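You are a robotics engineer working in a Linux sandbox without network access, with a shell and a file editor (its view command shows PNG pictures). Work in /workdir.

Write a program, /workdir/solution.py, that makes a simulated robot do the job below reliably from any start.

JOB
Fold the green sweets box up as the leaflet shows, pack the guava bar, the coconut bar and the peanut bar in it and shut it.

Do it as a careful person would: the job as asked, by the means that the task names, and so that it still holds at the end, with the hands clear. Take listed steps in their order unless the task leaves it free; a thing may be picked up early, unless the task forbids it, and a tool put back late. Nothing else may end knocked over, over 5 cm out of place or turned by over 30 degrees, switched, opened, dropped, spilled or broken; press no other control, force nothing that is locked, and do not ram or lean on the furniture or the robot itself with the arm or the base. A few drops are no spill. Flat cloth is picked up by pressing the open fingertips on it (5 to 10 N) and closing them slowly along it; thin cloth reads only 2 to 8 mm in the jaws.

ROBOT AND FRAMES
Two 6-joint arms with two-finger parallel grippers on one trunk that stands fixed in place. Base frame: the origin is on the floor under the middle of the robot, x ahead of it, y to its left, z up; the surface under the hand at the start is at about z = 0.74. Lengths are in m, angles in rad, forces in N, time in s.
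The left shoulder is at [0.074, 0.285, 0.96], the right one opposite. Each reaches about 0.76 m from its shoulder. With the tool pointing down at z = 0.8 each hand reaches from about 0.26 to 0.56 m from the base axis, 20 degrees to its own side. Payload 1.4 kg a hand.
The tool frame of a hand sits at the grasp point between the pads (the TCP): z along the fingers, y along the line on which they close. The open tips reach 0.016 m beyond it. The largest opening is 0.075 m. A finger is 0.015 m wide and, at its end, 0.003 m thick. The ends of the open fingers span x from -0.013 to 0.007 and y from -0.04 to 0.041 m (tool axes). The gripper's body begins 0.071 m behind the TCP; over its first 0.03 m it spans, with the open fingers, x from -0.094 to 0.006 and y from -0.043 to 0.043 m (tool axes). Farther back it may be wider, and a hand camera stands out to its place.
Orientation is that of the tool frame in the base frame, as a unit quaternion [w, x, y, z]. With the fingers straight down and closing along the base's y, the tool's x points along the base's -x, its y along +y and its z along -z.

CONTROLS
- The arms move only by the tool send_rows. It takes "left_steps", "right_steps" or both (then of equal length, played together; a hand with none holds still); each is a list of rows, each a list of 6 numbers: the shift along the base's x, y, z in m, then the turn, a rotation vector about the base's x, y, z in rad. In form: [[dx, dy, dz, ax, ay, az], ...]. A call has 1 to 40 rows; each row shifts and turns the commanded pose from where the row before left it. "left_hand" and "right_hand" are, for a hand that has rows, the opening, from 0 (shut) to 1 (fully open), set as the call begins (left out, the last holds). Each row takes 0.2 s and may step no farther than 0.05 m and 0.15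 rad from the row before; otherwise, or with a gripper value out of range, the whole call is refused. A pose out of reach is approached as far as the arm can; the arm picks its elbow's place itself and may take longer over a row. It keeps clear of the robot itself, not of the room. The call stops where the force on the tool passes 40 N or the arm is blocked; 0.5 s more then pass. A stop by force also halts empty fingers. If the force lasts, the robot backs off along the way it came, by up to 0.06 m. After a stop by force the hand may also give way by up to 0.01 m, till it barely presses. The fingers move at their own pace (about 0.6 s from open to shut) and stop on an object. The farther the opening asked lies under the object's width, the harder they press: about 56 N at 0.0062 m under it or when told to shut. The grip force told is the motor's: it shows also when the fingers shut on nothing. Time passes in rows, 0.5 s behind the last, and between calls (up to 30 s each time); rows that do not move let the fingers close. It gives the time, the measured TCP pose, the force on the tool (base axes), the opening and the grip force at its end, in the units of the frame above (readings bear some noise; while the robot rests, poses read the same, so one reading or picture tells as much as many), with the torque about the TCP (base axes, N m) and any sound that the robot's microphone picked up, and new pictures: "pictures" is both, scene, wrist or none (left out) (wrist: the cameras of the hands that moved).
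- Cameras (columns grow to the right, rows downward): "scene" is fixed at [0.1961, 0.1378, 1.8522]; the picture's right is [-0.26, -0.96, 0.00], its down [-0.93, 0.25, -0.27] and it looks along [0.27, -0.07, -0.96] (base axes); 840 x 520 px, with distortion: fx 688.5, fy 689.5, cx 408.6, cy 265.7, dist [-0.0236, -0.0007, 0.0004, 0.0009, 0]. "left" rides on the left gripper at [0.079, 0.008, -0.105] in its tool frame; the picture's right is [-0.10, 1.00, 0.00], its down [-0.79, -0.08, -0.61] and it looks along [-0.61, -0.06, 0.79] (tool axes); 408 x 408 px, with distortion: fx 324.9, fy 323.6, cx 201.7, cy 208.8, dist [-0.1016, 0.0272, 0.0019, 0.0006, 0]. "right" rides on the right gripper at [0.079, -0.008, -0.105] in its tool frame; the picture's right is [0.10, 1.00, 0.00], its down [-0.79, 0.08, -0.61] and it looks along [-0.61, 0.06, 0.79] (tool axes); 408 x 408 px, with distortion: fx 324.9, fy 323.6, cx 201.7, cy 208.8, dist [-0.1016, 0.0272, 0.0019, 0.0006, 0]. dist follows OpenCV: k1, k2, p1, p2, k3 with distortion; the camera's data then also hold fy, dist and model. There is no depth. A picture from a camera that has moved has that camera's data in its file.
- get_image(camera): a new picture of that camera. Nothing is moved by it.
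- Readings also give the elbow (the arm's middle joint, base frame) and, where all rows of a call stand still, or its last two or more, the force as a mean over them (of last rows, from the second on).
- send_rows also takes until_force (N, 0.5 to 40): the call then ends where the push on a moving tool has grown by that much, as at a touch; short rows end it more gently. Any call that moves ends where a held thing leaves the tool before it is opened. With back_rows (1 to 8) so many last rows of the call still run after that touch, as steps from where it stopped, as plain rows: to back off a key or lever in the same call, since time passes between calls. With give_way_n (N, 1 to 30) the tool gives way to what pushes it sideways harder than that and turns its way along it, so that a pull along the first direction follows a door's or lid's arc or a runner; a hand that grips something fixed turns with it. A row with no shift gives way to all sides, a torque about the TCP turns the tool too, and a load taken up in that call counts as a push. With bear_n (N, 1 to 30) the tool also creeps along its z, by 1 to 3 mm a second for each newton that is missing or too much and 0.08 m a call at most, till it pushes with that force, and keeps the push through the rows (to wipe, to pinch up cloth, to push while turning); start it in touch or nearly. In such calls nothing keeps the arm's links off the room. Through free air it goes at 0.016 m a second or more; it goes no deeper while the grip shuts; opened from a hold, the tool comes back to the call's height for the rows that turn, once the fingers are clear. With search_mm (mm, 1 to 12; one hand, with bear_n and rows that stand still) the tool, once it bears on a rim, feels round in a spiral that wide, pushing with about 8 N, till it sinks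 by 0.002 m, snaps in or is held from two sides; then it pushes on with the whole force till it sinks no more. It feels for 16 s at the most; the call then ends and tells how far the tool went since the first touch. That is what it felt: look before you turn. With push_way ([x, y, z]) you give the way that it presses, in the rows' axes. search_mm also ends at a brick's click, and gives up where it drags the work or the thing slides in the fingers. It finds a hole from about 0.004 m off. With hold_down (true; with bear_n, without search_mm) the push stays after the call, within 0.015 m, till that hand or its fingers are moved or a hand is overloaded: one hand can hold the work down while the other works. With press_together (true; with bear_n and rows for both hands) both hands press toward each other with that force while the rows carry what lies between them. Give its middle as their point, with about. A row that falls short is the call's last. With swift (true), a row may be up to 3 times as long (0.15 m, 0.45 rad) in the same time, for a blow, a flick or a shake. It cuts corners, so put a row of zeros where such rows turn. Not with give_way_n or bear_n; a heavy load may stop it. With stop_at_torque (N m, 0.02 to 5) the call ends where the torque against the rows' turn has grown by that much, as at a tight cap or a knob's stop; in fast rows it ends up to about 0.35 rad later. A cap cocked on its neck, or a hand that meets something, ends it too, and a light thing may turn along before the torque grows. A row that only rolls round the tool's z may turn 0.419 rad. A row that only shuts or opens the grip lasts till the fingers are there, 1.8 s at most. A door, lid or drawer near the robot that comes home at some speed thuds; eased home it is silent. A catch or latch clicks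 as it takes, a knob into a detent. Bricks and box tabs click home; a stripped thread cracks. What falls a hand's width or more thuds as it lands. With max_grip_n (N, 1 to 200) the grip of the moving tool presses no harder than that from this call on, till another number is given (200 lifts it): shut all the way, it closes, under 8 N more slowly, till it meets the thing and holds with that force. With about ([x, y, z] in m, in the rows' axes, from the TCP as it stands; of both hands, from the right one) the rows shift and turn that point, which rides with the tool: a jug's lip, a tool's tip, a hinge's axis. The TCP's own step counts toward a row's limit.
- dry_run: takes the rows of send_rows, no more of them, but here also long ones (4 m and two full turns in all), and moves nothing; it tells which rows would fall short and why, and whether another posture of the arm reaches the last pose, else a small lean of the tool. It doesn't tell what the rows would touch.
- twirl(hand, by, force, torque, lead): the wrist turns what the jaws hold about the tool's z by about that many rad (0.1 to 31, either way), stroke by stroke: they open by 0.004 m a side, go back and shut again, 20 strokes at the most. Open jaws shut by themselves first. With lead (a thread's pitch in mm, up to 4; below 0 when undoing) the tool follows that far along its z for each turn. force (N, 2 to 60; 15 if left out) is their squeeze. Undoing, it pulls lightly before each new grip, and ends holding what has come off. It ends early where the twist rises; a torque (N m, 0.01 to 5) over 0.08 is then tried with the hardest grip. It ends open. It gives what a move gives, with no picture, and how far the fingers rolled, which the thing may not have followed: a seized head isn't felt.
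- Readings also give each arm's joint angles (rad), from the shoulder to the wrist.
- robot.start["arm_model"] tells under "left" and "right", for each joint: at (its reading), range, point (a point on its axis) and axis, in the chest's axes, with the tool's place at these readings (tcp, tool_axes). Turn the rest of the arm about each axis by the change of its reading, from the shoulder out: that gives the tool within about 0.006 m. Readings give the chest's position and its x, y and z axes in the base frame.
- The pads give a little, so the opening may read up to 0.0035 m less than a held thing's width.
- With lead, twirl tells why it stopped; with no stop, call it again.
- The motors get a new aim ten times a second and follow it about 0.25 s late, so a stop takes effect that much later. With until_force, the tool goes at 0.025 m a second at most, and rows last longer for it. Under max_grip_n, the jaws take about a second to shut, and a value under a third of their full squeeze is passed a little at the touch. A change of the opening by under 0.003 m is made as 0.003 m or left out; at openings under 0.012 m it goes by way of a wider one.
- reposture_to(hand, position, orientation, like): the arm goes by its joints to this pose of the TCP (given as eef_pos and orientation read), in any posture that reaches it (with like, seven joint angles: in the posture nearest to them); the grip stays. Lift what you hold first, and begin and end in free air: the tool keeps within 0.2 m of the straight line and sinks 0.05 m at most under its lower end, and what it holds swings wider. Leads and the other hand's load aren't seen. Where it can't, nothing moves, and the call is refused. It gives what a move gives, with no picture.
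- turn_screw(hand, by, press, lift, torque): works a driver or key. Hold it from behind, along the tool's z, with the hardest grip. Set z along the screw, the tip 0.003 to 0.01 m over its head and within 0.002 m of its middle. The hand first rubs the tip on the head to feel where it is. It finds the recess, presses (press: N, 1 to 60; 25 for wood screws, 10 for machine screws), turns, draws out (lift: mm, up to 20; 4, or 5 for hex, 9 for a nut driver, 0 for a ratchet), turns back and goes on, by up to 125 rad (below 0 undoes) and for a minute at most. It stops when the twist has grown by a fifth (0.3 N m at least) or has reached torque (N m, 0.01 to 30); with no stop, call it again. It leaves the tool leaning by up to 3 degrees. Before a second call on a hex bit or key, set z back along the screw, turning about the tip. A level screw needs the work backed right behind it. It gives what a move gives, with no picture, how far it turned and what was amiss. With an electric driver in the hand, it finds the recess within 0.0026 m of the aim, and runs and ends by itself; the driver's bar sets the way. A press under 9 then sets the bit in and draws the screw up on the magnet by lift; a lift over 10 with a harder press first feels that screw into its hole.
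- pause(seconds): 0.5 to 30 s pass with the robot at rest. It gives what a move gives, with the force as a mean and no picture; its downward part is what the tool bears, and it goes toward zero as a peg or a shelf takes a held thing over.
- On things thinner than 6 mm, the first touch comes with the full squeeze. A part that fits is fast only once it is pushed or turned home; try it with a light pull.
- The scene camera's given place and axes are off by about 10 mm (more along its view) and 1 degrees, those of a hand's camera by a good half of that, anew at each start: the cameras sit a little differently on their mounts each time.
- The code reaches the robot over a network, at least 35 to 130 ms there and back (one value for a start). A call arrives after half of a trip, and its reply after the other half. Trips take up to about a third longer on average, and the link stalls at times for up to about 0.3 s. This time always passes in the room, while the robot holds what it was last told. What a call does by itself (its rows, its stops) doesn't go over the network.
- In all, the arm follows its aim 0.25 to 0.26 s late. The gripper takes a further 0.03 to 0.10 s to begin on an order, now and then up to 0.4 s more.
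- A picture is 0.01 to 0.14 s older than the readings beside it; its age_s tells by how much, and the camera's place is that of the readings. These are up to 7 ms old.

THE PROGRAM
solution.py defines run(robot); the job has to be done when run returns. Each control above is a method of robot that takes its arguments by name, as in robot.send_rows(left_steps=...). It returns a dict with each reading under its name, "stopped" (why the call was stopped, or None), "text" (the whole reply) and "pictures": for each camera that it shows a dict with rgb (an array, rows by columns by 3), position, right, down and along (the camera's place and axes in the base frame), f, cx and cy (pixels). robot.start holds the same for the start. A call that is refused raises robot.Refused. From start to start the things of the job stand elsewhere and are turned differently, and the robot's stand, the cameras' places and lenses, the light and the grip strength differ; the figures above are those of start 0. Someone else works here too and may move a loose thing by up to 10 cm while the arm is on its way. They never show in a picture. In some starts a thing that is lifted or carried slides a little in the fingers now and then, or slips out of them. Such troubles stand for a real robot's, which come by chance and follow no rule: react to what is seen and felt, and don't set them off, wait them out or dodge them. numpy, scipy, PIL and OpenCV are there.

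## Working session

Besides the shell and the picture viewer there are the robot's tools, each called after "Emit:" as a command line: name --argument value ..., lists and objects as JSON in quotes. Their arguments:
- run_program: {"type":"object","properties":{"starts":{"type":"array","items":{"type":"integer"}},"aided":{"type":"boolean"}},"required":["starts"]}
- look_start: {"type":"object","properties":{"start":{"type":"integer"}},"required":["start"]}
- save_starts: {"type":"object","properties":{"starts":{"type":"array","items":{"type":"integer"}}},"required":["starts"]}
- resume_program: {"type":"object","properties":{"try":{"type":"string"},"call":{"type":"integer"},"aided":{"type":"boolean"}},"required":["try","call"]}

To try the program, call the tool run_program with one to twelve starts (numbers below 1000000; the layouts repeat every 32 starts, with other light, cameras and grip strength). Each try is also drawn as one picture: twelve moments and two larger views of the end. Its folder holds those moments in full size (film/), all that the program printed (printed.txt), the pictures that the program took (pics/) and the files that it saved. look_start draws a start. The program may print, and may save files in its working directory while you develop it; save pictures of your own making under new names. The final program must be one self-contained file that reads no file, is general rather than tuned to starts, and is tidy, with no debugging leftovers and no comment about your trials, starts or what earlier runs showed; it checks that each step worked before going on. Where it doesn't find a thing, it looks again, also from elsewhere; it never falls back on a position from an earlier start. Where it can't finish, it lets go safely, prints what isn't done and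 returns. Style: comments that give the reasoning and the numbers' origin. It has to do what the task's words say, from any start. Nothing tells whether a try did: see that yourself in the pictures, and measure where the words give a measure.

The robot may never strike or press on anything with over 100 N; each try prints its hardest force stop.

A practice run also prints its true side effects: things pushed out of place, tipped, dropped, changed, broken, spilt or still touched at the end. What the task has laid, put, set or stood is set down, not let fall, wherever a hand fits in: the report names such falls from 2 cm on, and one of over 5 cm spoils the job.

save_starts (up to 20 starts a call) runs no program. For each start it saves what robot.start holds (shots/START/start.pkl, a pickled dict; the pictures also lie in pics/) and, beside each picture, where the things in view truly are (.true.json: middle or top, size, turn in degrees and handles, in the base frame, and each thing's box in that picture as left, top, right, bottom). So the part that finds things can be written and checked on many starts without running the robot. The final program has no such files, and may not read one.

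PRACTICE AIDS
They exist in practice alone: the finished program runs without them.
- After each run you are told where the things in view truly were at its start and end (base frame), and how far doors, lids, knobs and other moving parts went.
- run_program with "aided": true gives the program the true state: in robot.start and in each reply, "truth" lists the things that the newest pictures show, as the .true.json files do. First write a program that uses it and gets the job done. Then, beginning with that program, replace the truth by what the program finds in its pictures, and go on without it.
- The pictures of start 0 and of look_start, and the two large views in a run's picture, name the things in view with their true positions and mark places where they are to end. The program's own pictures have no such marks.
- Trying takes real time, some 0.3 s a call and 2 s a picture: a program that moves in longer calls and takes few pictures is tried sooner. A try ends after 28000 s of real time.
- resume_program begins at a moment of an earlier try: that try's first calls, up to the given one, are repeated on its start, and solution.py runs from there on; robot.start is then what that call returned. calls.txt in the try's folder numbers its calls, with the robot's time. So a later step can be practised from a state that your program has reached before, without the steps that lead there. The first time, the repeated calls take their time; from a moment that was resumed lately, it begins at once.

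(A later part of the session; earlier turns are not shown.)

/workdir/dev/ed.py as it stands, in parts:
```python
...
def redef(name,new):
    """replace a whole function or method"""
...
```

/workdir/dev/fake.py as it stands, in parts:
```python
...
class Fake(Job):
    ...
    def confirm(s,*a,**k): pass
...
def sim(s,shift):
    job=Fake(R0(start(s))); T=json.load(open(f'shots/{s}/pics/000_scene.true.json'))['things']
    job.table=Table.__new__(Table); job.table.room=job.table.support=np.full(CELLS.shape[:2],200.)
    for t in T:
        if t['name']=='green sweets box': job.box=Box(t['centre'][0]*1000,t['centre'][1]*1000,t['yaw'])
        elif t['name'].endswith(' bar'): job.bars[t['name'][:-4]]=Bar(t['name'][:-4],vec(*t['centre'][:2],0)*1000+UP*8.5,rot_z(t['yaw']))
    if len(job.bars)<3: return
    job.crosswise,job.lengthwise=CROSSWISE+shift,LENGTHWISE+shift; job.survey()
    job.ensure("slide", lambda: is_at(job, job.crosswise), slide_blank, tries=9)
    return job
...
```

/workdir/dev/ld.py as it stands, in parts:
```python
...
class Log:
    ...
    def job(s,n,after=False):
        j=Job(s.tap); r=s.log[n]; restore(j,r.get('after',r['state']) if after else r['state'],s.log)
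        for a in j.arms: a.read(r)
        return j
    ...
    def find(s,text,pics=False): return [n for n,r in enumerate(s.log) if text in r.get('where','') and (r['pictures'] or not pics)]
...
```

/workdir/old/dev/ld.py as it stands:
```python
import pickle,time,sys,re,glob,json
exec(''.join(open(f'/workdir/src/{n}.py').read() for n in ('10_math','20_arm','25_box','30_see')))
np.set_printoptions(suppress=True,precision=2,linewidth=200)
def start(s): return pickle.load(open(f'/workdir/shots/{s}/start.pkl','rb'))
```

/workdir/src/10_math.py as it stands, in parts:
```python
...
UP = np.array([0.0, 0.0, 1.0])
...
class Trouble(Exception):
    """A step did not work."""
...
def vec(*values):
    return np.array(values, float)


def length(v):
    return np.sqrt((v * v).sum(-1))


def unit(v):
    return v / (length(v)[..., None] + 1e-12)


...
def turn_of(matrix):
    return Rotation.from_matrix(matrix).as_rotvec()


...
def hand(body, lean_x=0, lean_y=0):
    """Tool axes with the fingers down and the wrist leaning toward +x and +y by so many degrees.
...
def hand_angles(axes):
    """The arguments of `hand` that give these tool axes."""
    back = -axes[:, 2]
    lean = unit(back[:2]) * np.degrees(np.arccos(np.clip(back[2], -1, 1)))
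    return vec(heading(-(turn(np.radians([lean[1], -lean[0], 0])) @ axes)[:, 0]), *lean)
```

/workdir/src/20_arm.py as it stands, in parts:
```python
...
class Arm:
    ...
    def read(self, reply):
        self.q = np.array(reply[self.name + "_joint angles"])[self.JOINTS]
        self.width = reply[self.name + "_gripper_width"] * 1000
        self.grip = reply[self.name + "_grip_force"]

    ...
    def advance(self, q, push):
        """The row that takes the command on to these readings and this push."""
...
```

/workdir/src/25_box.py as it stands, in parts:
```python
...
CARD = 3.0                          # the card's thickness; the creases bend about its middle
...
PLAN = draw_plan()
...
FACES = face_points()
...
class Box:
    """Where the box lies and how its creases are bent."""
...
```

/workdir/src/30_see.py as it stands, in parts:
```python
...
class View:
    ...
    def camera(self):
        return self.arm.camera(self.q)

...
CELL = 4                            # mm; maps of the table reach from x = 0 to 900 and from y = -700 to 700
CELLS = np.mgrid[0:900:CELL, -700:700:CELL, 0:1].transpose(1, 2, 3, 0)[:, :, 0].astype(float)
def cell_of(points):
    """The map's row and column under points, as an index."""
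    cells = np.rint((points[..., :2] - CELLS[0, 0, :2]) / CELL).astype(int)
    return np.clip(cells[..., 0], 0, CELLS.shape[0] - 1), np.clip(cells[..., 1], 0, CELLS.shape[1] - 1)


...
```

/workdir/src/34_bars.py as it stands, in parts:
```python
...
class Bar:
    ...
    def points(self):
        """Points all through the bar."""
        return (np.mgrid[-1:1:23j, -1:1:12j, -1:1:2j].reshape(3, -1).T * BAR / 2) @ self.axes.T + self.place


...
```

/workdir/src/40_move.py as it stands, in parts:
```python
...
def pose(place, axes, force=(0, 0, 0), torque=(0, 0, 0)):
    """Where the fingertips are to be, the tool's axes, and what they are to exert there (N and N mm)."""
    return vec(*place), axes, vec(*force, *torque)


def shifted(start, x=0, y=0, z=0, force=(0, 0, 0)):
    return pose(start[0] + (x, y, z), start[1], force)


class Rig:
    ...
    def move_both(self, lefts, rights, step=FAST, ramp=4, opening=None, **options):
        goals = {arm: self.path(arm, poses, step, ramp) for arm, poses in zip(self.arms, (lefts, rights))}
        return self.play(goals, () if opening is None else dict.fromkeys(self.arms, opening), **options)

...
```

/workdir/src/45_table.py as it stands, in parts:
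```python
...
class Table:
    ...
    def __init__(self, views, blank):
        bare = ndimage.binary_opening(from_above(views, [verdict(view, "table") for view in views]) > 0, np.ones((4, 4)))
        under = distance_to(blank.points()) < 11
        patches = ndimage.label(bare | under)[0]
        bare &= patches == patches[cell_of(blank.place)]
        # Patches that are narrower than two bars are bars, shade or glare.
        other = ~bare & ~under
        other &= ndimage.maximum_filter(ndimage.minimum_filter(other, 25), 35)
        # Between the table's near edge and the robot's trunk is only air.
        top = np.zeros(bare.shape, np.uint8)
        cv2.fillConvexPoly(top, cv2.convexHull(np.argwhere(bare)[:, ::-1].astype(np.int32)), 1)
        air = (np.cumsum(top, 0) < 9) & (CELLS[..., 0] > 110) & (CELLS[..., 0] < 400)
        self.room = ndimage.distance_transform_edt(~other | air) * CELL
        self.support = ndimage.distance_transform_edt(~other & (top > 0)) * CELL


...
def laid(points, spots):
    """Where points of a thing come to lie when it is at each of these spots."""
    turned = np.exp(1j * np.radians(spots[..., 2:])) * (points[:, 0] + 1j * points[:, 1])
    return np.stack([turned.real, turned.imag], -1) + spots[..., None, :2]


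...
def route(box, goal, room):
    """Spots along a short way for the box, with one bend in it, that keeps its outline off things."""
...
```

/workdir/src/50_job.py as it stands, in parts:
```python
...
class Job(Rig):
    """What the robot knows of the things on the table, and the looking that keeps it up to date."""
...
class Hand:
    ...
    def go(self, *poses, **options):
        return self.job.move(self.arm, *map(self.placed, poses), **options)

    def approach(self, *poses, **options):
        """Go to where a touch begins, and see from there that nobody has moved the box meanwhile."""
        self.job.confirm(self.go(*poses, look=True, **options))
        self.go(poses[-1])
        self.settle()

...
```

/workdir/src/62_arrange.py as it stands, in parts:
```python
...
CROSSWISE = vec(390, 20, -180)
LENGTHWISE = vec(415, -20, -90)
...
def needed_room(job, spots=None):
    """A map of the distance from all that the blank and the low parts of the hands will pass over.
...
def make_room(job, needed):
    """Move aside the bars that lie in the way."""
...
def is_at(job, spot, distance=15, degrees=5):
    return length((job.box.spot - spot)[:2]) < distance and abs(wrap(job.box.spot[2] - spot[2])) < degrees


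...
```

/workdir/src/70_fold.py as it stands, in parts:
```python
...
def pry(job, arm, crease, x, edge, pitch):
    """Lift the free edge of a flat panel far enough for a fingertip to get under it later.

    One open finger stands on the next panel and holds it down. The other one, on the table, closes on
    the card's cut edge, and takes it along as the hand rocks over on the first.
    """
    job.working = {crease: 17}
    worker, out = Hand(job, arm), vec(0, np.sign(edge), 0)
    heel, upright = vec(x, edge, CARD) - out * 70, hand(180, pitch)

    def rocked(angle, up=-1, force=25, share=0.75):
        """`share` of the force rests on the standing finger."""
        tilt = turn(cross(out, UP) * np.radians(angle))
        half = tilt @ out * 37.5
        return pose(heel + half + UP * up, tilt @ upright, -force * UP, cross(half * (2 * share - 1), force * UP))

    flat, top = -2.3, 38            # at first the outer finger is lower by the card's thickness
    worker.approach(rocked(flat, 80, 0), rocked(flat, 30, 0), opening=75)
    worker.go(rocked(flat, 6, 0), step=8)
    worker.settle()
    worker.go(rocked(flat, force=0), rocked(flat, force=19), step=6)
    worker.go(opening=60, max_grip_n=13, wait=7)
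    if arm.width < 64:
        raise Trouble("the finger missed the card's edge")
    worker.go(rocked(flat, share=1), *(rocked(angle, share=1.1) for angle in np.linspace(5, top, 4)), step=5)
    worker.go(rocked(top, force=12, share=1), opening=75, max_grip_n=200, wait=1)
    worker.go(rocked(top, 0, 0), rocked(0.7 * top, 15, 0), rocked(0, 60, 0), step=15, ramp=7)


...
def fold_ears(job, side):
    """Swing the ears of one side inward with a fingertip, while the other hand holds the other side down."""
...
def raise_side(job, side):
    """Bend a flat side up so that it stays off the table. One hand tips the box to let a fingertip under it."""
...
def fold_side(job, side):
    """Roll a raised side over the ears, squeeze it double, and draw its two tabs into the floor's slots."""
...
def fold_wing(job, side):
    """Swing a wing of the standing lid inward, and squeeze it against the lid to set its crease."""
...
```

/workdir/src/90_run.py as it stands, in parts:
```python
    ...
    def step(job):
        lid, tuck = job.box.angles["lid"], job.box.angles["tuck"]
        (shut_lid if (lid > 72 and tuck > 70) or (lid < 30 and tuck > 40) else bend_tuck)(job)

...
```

View /workdir/v/m.png

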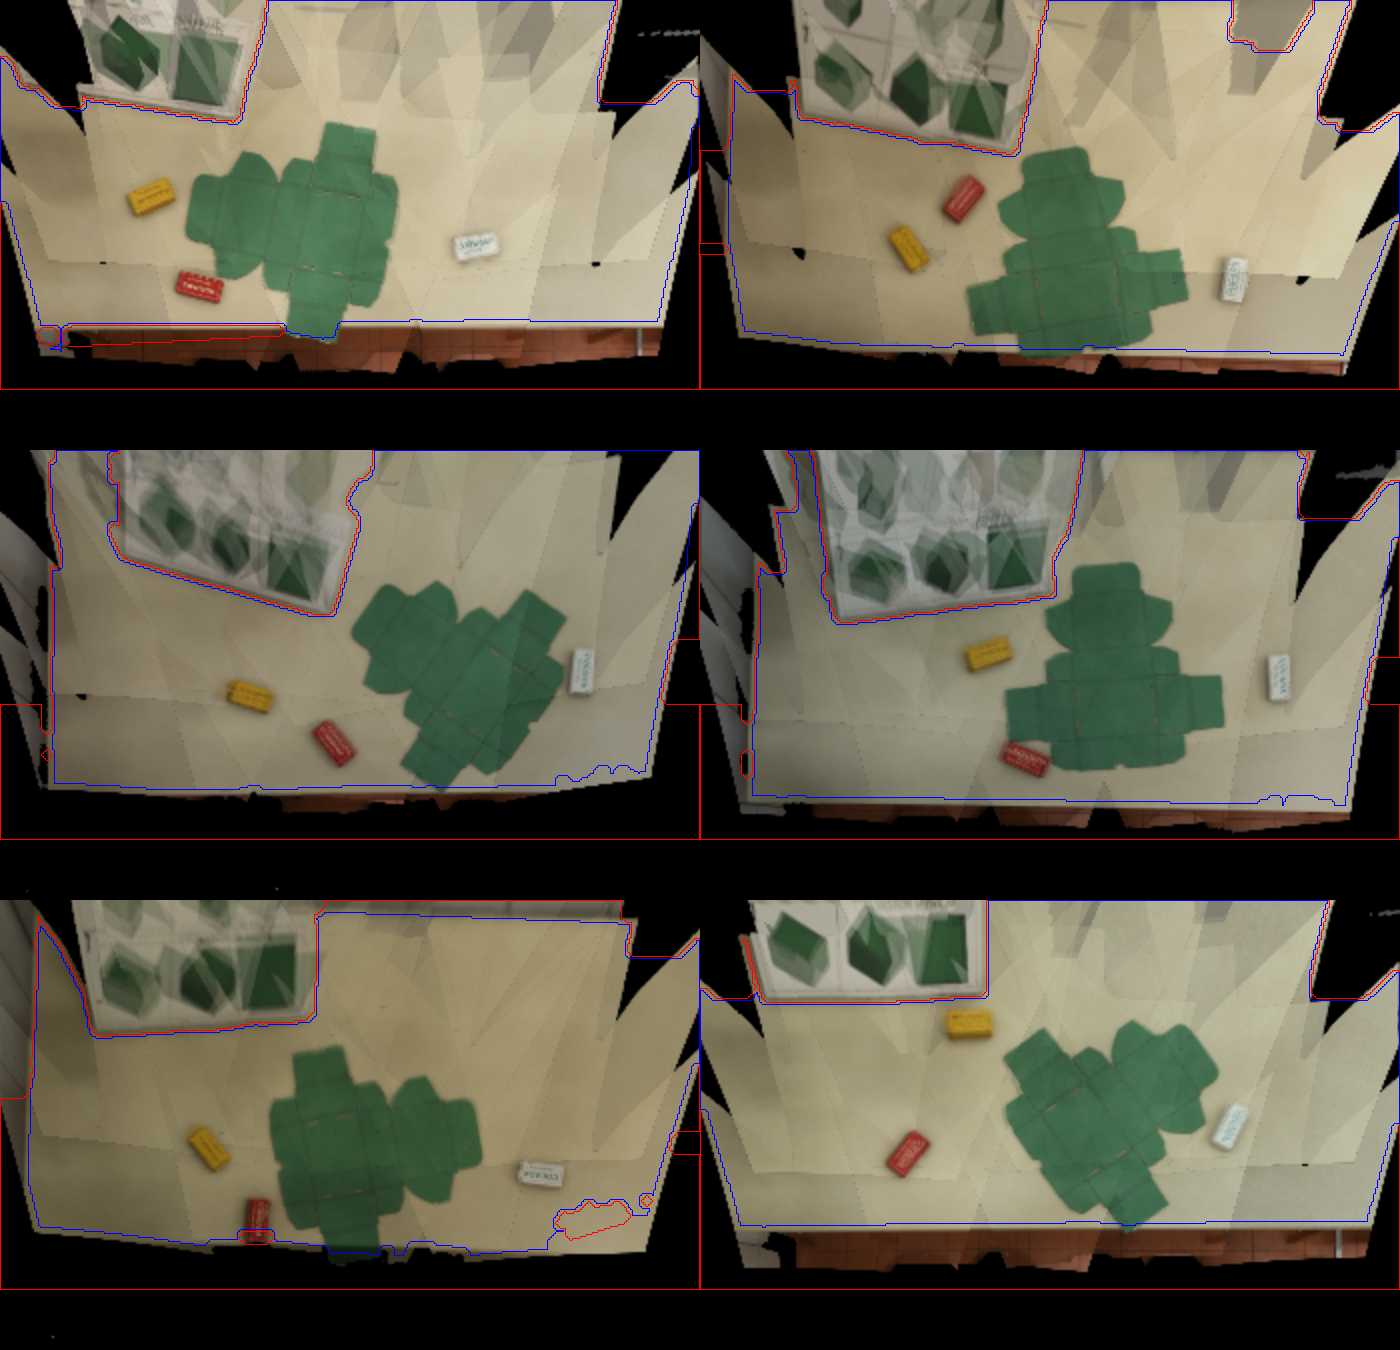

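```bash
cd /workdir && dev/e <<'E'
rep('''        # Between the table's near edge and the robot's trunk is only air.
        top = np.zeros(bare.shape, np.uint8)
        cv2.fillConvexPoly(top, cv2.convexHull(np.argwhere(bare)[:, ::-1].astype(np.int32)), 1)
        air = (np.cumsum(top, 0) < 9) & (CELLS[..., 0] > 110) & (CELLS[..., 0] < 400)
        self.room = ndimage.distance_transform_edt(~other | air) * CELL
        self.support = ndimage.distance_transform_edt(~other & (top > 0)) * CELL
''','''        # The patch that reaches from the robot's trunk to the table's near edge is only air.
        patches = ndimage.label(other & (CELLS[..., 0] < 400))[0]
        air = (patches == patches[cell_of(np.zeros(2))]) & (CELLS[..., 0] > 110)
        self.room = ndimage.distance_transform_edt(~other | air) * CELL
        self.support = ndimage.distance_transform_edt(~other) * CELL
''')
redef('slide_blank','''
def finger_tracks(job, spots):
    """The ways of two points of the blank, one for each hand, as it goes through these spots.

    They have to be about 240 mm apart: on the middle panels alone, the fingertips slip before the blank turns.
    """
    inland = ndimage.distance_transform_edt(PLAN >= 0)[tuple((FACES[0][:, 1::-1] * 2 + 600).astype(int).T)] > 30
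    tracks, costs = laid(FACES[0][inland], spots), []
    for arm in job.arms:
        ideal = np.c_[np.clip(spots[:, 0] + 10, 380, 440), spots[:, 1] + 120 * arm.side]
        too_far = np.maximum(length(tracks - arm.points[0, :2]).max(0) - 550, 0)
        too_near = np.maximum(325 - tracks[..., 0].min(0), 0)
        costs.append(0.3 * length(tracks - ideal[:, None]).max(0) + 3 * (too_far + too_near))
    gaps = tracks[::3, :, None] - tracks[::3, None]
    pairs = np.add.outer(*costs) + np.maximum(240 - length(gaps[0]), 0) + 3 * np.maximum(120 - gaps[..., 1].min(0), 0)
    return [tracks[:, point] for point in np.unravel_index(pairs.argmin(), pairs.shape)]


def slide_blank(job):
    """Slide the flat blank a stretch toward its crosswise place, with a fingertip of each hand on it."""
    spots = route(job.box, job.crosswise, job.table.room)
    make_room(job, needed_room(job, spots))
    # The soft arms let the blank lag by about 5 mm and 9 degrees. One stroke turns it by 55 at the most.
    spots = spots[:sum(np.ptp(spots[:count + 1, 2]) <= 55 for count in range(len(spots)))]
    lag = np.clip(spots[-1] - spots[max(0, len(spots) - 6)], (-5, -5, -9), (5, 5, 9))
    press, friction, stages = 7, 0.45, []
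    for arm, track in zip(job.arms, finger_tracks(job, np.vstack([spots, spots[-1] + lag / 2, spots[-1] + lag]))):
        # The wrists lean apart, and toward their shoulders where the way is far.
        home = arm.points[0, :2] - track
        toward = unit(home.mean(0)) * np.clip((length(home).max() - 430) / 5, 0, 28)
        axes = hand(-20 * arm.side, toward[0], (15 + 0.6 * abs(toward[1])) * arm.side)
        track = np.c_[track, np.full(len(track), CARD - 1)]
        pulls = unit(np.gradient(track, axis=0)) * friction * press - press * UP
        first, last = pose(track[0], axes), pose(track[-1], axes)
        stages.append(([shifted(first, z=70), shifted(first, z=30)], [first, shifted(first, force=-press * UP)],
                       [pose(point, axes, pull) for point, pull in zip(track, pulls)]
                       + [shifted(last, force=-press * UP), last, shifted(last, z=60)]))
    above, down, along = zip(*stages)
    job.confirm(job.move_both(*above, opening=0, look=True), loose=8)
    job.move_both(*down, step=6)
    job.move_both(*along, step=20, ramp=8)          # one row for each spot, so the hands keep in step
    job.box = Box(*spots[-1])
''')
rep('''    worker.go(rocked(flat, force=0), rocked(flat, force=19), step=6)
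    worker.go(opening=60, max_grip_n=13, wait=7)
    if arm.width < 64:
        raise Trouble("the finger missed the card's edge")
    worker.go(rocked(flat, share=1), *(rocked(angle, share=1.1) for angle in np.linspace(5, top, 4)), step=5)
''','''    # A sliding fingertip chatters, which adds 10 N; and the squeeze must stay within the standing finger's friction.
    worker.go(rocked(flat, force=0), rocked(flat, force=19), step=6)
    worker.go(opening=58, max_grip_n=9, wait=7)
    if arm.width < 61:
        raise Trouble("the finger missed the card's edge")
    worker.go(rocked(flat, share=0.9), ramp=7)
    worker.go(rocked(flat, share=1), *(rocked(angle, share=1.1) for angle in np.linspace(5, top, 4)), step=5,
              opening=58, max_grip_n=13)
''')
E
cat dev/fake.py
```

```text
exec(open('/workdir/dev/ld.py').read())
class R0:
    def __init__(s,st): s.start=st
class Fake(Job):
    rows=0; calls=0; worst=9; give=0
    def play(s,goals,openings=(),wait=0,look=False,**o):
        s.calls+=1; s.rows+=max(map(len,goals.values()))+wait+3
        for a,g in goals.items():
            for q,p in g:
                a.advance(q,p); a.q=q.copy(); s.worst=min(s.worst,a.margin(q))
                c=a.camera(q)[0]
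                if c[0]<np.interp(c[2],(100,125,250),(200,165,100)): print('   camera',a.name,c)
        for a,w in dict(openings).items(): a.width={0:42 if o.get('max_grip_n')==5 else 7,60:70}.get(w,w)
        s.heard+='click click'
        return [None]
    def confirm(s,*a,**k): pass
    def path(s,arm,poses,*a,**k):
        g=Job.path(s,arm,poses,*a,**k)
        if poses: s.give=max(s.give,np.degrees(length(turn_of(arm.pose(g[-1][0])[1]@poses[-1][1].T))))
        return g
    def look(s,e=()):
        s.box=s.box.bent(dict(e)); s.see=lambda *a:Fit(s.box,999,0,0); Job.look(s,e)
    def attempt(s,what,step):
        s.rows=s.calls=s.give=0; s.worst=9; Job.attempt(s,what,step); print(f'{what[:16]}: {s.rows*.2:.0f}s m{s.worst:.2f} g{s.give:.0f}',end='; ')
    def find_bars(s,views=None): s.survey()
    def calibrate(s,*a): pass
see_bar=lambda *a:True
def look_into_box(job,arm,name):
    job.travel(arm, Hand(job,arm).placed(pose((0, -60, 110), hand(90, 0, -12)))); job.packed.append(name); del job.bars[name]
_dn=draw_nearer
_rw=open("/workdir/src/70_fold.py").read(); exec(_rw.replace("< 11:","< -11:"))
src=open('/workdir/src/90_run.py').read(); exec(src)
def sim(s,shift):
    job=Fake(R0(start(s))); T=json.load(open(f'shots/{s}/pics/000_scene.true.json'))['things']
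    job.table=Table.__new__(Table); job.table.room=job.table.support=np.full(CELLS.shape[:2],200.)
    for t in T:
        if t['name']=='green sweets box': job.box=Box(t['centre'][0]*1000,t['centre'][1]*1000,t['yaw'])
        elif t['name'].endswith(' bar'): job.bars[t['name'][:-4]]=Bar(t['name'][:-4],vec(*t['centre'][:2],0)*1000+UP*8.5,rot_z(t['yaw']))
    if len(job.bars)<3: return
    job.crosswise,job.lengthwise=CROSSWISE+shift,LENGTHWISE+shift; job.survey()
    job.ensure("slide", lambda: is_at(job, job.crosswise), slide_blank, tries=9)
    return job
if __name__=='__main__':
  if sys.argv[1]=='all':
    for s in (map(int,sys.argv[2:]) if sys.argv[2:] else range(32)):
        print(s,end=' ')
        try:
            job=sim(s,0)
            if job:
                job.box=Box(*LENGTHWISE,{'front':90,'back':90,'tuck':19}); job.lock(1); job.lock(-1); job.survey(); pack_bars(job)
        except Trouble as e: print('FAIL',e)
        print()
  else:
    for shift in ((0,0,0),(-40,-60,0),(-40,0,0)):
        job=sim(15,vec(*shift))
        for f in (fold_walls,fold_sides,pack_bars,shut_box): f(job)
        print()
```

```bash
cd /workdir && cat > dev/reach.py <<'E'
exec(open('/workdir/dev/ld.py').read())
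class Fake(Job):
    def play(s,goals,openings=(),wait=0,look=False,**o):
        for a,g in goals.items():
            for q,p in g:
                a.advance(q,p); a.q=q.copy()
                c=a.camera(q)[0]; s.cam=min(s.cam,c[0]-np.interp(c[2],(100,125,250),(200,165,100)))
        for a,w in dict(openings).items(): a.width={0:7,58:70}.get(w,w)
        s.clicks=2
        return [None]
    def confirm(s,*a,**k): pass
    def path(s,arm,poses,*a,**k):
        g=Job.path(s,arm,poses,*a,**k)
        if poses: s.give=max(s.give,np.degrees(length(turn_of(arm.pose(g[-1][0])[1]@poses[-1][1].T))))
        return g
def fake(L,n):
    j=L.job(n); j.__class__=Fake; j.cam=999; j.give=0; return j
def reach(L,n,step,spots):
    out=[]
    for spot in spots:
        j=fake(L,n); j.box=Box(*spot,j.box.angles)
        try: step(j); out.append('%2.0f%s'%(j.give,'c' if j.cam<0 else ' '))
        except Trouble as e: out.append(' X ')
    return ' '.join(out)
E
dev/x <<'E'
exec(open('dev/reach.py').read())
L=Log('063_start51'); f=lambda t,k=0:[n for n in L.find(t) if n-1 not in L.find(t)]
att=[n for n,r in enumerate(L.log) if 'after' in r]; print([(n,L.log[n+3]['where']) for n in att[:-1]])
E
```

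```text
[(14, 'settle:10 pick_up:14'), (31, 'pick_up:13 park:2'), (47, 'settle:10 pick_up:14'), (61, 'slide_blank:28 tried:3'), (65, 'survey:7 find_bars:2'), (70, 'calibrate:15 <lambda>:0'), (94, 'pry:18 <lambda>:0'), (104, 'settle:10 settle:1'), (114, 'hold_down:3 raise_walls:18'), (137, 'survey:7 find_bars:2'), (142, 'pinch:4 pinch_front:4'), (159, 'hold_down:3 fold_ears:11'), (178, 'settle:10 settle:1'), (199, 'pinch:4 pinch_front:4'), (222, 'pinch:4 pinch_back_ear:6'), (260, 'pinch:4 pinch_front:4'), (286, 'pinch:4 pinch_front:4'), (324, 'pick_up:13 pack:4'), (341, 'survey:7 find_bars:2'), (346, 'pick_up:13 park:2'), (362, 'settle:10 pick_up:14'), (382, 'survey:7 find_bars:2'), (387, 'pick_up:13 pack:4'), (403, 'survey:7 find_bars:2'), (408, 'pinch:4 pinch_front:4'), (439, 'pinch:4 pinch_front:4'), (467, 'pinch:4 bend_tuck:10'), (485, 'shut_lid:20 step:2')]
```

```bash
cd /workdir && dev/x <<'E'
exec(open('dev/reach.py').read())
L=Log('063_start51')
spots=[(x,y,a) for x in (360,400,420,440) for y,a in ((-90,-90),(-20,-97),(-20,-83),(10,-90))]
print(' '*8,spots)
for name,n,step in (('earsR',159,lambda j:fold_ears(j,1)),('earsL',178,lambda j:fold_ears(j,-1)),('raiseR',199,lambda j:raise_side(j,1)),('foldR',222,lambda j:fold_side(j,1)),('raiseL',260,lambda j:raise_side(j,-1)),('foldL',286,lambda j:fold_side(j,-1)),
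  ('wingR',408,lambda j:fold_wing(j,1)),('wingL',439,lambda j:fold_wing(j,-1)),('tuck',467,bend_tuck),('lid',485,shut_lid)):
    print('%-7s'%name,reach(L,n+1,step,spots),flush=True)
E
```

```text
         [(360, -90, -90), (360, -20, -97), (360, -20, -83), (360, 10, -90), (400, -90, -90), (400, -20, -97), (400, -20, -83), (400, 10, -90), (420, -90, -90), (420, -20, -97), (420, -20, -83), (420, 10, -90), (440, -90, -90), (440, -20, -97), (440, -20, -83), (440, 10, -90)]
earsR    0   0   0   0   0   0   0   0   0   0   X   0   0   0   X   0 
earsL    2   0   2   0   0   0   0   0   0   X   0   0   0   X   0   0 
raiseR   0   0   0   0   0   0   0   0   0   0   0   0   0   0   0   0 
foldR    0   0   0c  0   0   0   0   0   0   0   0   0   0   0   0   0 
raiseL   0   0   0c  0   0   0   0   0   0   0   0   0   0   0   0   0 
foldL    0   0   0   0   0   0   0   0   0   0   0   0   0   0   0   0 
wingR    2   4   3   1   6   3   8   0   9   2  11   2  11   2  14   4 
wingL   11   2   9   0   9   7   8   2   8   9   7   4   7  12   6   6 
tuck    13   8  11   8  12   7   9   6  11   6   8   5  10   5   7   5 
lid      0   0   0   0   0   0   0   0   0   0   0   0   0   0   1   X 
```

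```bash
cd /workdir && dev/e <<'E'
rep("worker.approach(shifted(outside, x=20, z=85), outside, step=25, opening=0)","worker.approach(shifted(outside, x=35, y=-12, z=50), outside, step=25, opening=0)")
rep("        worker.go(shifted(clear, x=50, z=65))","        worker.go(shifted(clear, x=50, z=55))")
rep('''np.array([(0, 30, 10, -10), (45, 30, 15, -5),''','''np.array([(0, 12, 10, -17), (45, 25, 15, -8),''')
rep('''        y = (56.6 + 24) * (1 if ear == "back ear" else -1)
''','''        y = 56.6 + 24 if ear == "back ear" else -56.6 - 18     # a higher push would tip the wall before the ear
''')
rep("LENGTHWISE = vec(415, -20, -90)","LENGTHWISE = vec(408, -20, -90)")
rep("job.crosswise, job.lengthwise = CROSSWISE + shift, LENGTHWISE + shift","job.crosswise, job.lengthwise = CROSSWISE + shift, LENGTHWISE + shift * 0.7")
rep("is_at(job, job.lengthwise, 30, 10)","is_at(job, job.lengthwise, 24, 7)")
E
dev/x <<'E'
exec(open('dev/reach.py').read())
L=Log('063_start51')
spots=[(x,y,a) for x in (360,420,432,440) for y,a in ((-80,-90),(-20,-97),(-20,-83),(10,-90))]
for name,n,step in (('earsR',159,lambda j:fold_ears(j,1)),('earsL',178,lambda j:fold_ears(j,-1))):
    print('%-7s'%name,reach(L,n+1,step,spots),flush=True)
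L=Log('063_start35'); 
for n in (66,70,74,78):
    j=L.job(n); j.crosswise=vec(360,-20,-180); spots=route(j.box,j.crosswise,j.table.room); spots = spots[:sum(np.ptp(spots[:count + 1, 2]) <= 64 for count in range(len(spots)))]
    t=time.time(); a,b=finger_tracks(j,spots); print(spots[0],spots[-1],a[[0,-1]].ravel(),b[[0,-1]].ravel(),length(a[0]-b[0]),time.time()-t)
E
```

```text
earsR    0   5   0   0   0   0   X   0   0   0   X   0   0   0   X   0 
earsL   10   0  12   0   4   X   6   0   3   X   5   0   2   X   4   0 
[312.1 -58.3 -80.1] [ 359.9  -47.1 -141.3] [329.5  86.8 495.4   7.6] [ 411.7 -140.5  335.8 -173.9] 241.67747102284898 0.151153564453125
[326.9 -65.2 -93.9] [ 373.   -46.8 -156.8] [336.3  74.5 501.7   8.3] [ 419.  -155.6  334.4 -169.9] 244.49948875202173 0.15406084060668945
[ 337.3  -66.2 -101.7] [ 379.   -45.4 -163.7] [324.4  79.4 501.6  34.2] [ 419.1 -154.5  339.4 -159.2] 252.38858928247922 0.15019750595092773
[ 347.6  -62.2 -113.7] [ 387.9  -41.1 -176.7] [337.4  18.8 455.3   4.9] [ 460.4 -188.2  326.9 -198.9] 240.8651074771936 0.15263915061950684
```

```bash
cd /workdir && dev/x <<'E'
exec(open('dev/reach.py').read())
L=Log('063_start51')
j=fake(L,160); j.box=Box(420,-20,-83,j.box.angles)
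print(j.right.limits)
op=Fake.path
def path(s,arm,poses,*a,**k):
    g=op(s,arm,poses,*a,**k)
    if poses and arm is s.right: print(poses[-1][0],hand_angles(poses[-1][1]),np.round(g[-1][0],2).tolist())
    return g
Fake.path=path
try: fold_ears(j,1)
except Trouble as e: print(e)
E
```

```text
[[-2.5 -1.5  0.1 -1.5  0.1 -2. ]
 [ 2.9  2.   3.   1.5  3.   2. ]]
[ 335.3 -173.5   16. ] [-71.  -15.7 -12. ] [0.24, 0.31, 2.56, -0.04, 1.46, 1.46]
[ 335.3 -173.5   16. ] [-71.  -15.7 -12. ] [0.24, 0.31, 2.56, -0.04, 1.46, 1.46]
[ 345.9 -140.3   16. ] [-71.  -15.7 -12. ] [0.35, 0.35, 2.48, -0.03, 1.5, 1.57]
[389.  -70.4  22.8] [-48.    1.3 -10.4] [0.47, 0.71, 1.74, 0.63, 1.44, 1.27]
[ 418.3 -158.7   25.7] [-58.   -6.1 -15.9] [0.19, 0.61, 1.94, 0.43, 1.35, 1.18]
[ 424.4 -208.3   80.7] [-58.   -6.1 -15.9] [0.06, 0.5, 1.86, 0.66, 1.34, 1.04]
the right hand cannot reach [ 540. -148.   19.]
```

```bash
cd /workdir && dev/e <<'E'
rep("(-35, 70, 38, 0), (0, 65, 38, 0), (30, 50, 36, -5),","(-35, 70, 38, -10), (0, 65, 38, -6), (30, 50, 36, -6),")
E
dev/x <<'E'
exec(open('dev/reach.py').read())
L=Log('063_start51')
spots=[(x,y,a) for x in (360,420,432,440) for y,a in ((-80,-90),(-20,-97),(-20,-83),(10,-90))]
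for name,n,step in (('earsR',159,lambda j:fold_ears(j,1)),('earsL',178,lambda j:fold_ears(j,-1))):
    print('%-7s'%name,reach(L,n+1,step,spots),flush=True)
j=fake(L,160); j.box=Box(420,-20,-83,j.box.angles)
op=Fake.path
def path(s,arm,poses,*a,**k):
    g=op(s,arm,poses,*a,**k)
    if poses and arm is s.right: print(poses[-1][0],hand_angles(poses[-1][1]),np.round(g[-1][0],2).tolist())
    return g
Fake.path=path
try: fold_ears(j,1)
except Trouble as e: print(e)
E
```

```text
earsR    0   5   0   0   0   0   0   0   0   0   0   0   0   0   0   0 
earsL   10   0  12   0   4   0   6   0   3   0   5   0   2   0   4   0 
[ 335.3 -173.5   16. ] [-71.  -15.7 -12. ] [0.24, 0.31, 2.56, -0.04, 1.46, 1.46]
[ 335.3 -173.5   16. ] [-71.  -15.7 -12. ] [0.24, 0.31, 2.56, -0.04, 1.46, 1.46]
[ 345.9 -140.3   16. ] [-71.  -15.7 -12. ] [0.35, 0.35, 2.48, -0.03, 1.5, 1.57]
[389.  -70.4  22.8] [-48.    1.3 -10.4] [0.47, 0.71, 1.74, 0.63, 1.44, 1.27]
[ 418.3 -158.7   25.7] [-58.   -6.1 -15.9] [0.19, 0.61, 1.94, 0.43, 1.35, 1.18]
[ 424.4 -208.3   80.7] [-58.   -6.1 -15.9] [0.06, 0.5, 1.86, 0.66, 1.34, 1.04]
[ 540.2 -148.4   18.5] [-14.4  -4.2 -38.8] [0.1, 1.19, 0.97, 0.84, 0.94, 0.35]
[ 540.2 -148.4   18.5] [-14.4  -4.2 -38.8] [0.1, 1.19, 0.97, 0.84, 0.94, 0.35]
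[ 521.8 -118.7   20.8] [-14.4  -4.2 -38.8] [0.16, 1.1, 1.15, 0.7, 0.95, 0.43]
[463.1 -61.4  28.7] [-65.  -23.9  -5.2] [0.53, 0.63, 1.91, 0.18, 1.72, 1.6]
[ 456.  -154.    31.5] [-40.5  -4.7 -35.3] [0.08, 0.82, 1.68, 0.51, 1.0, 0.79]
[ 462.1 -203.7   86.5] [-40.5  -4.7 -35.3] [-0.04, 0.75, 1.56, 0.79, 0.99, 0.64]
```

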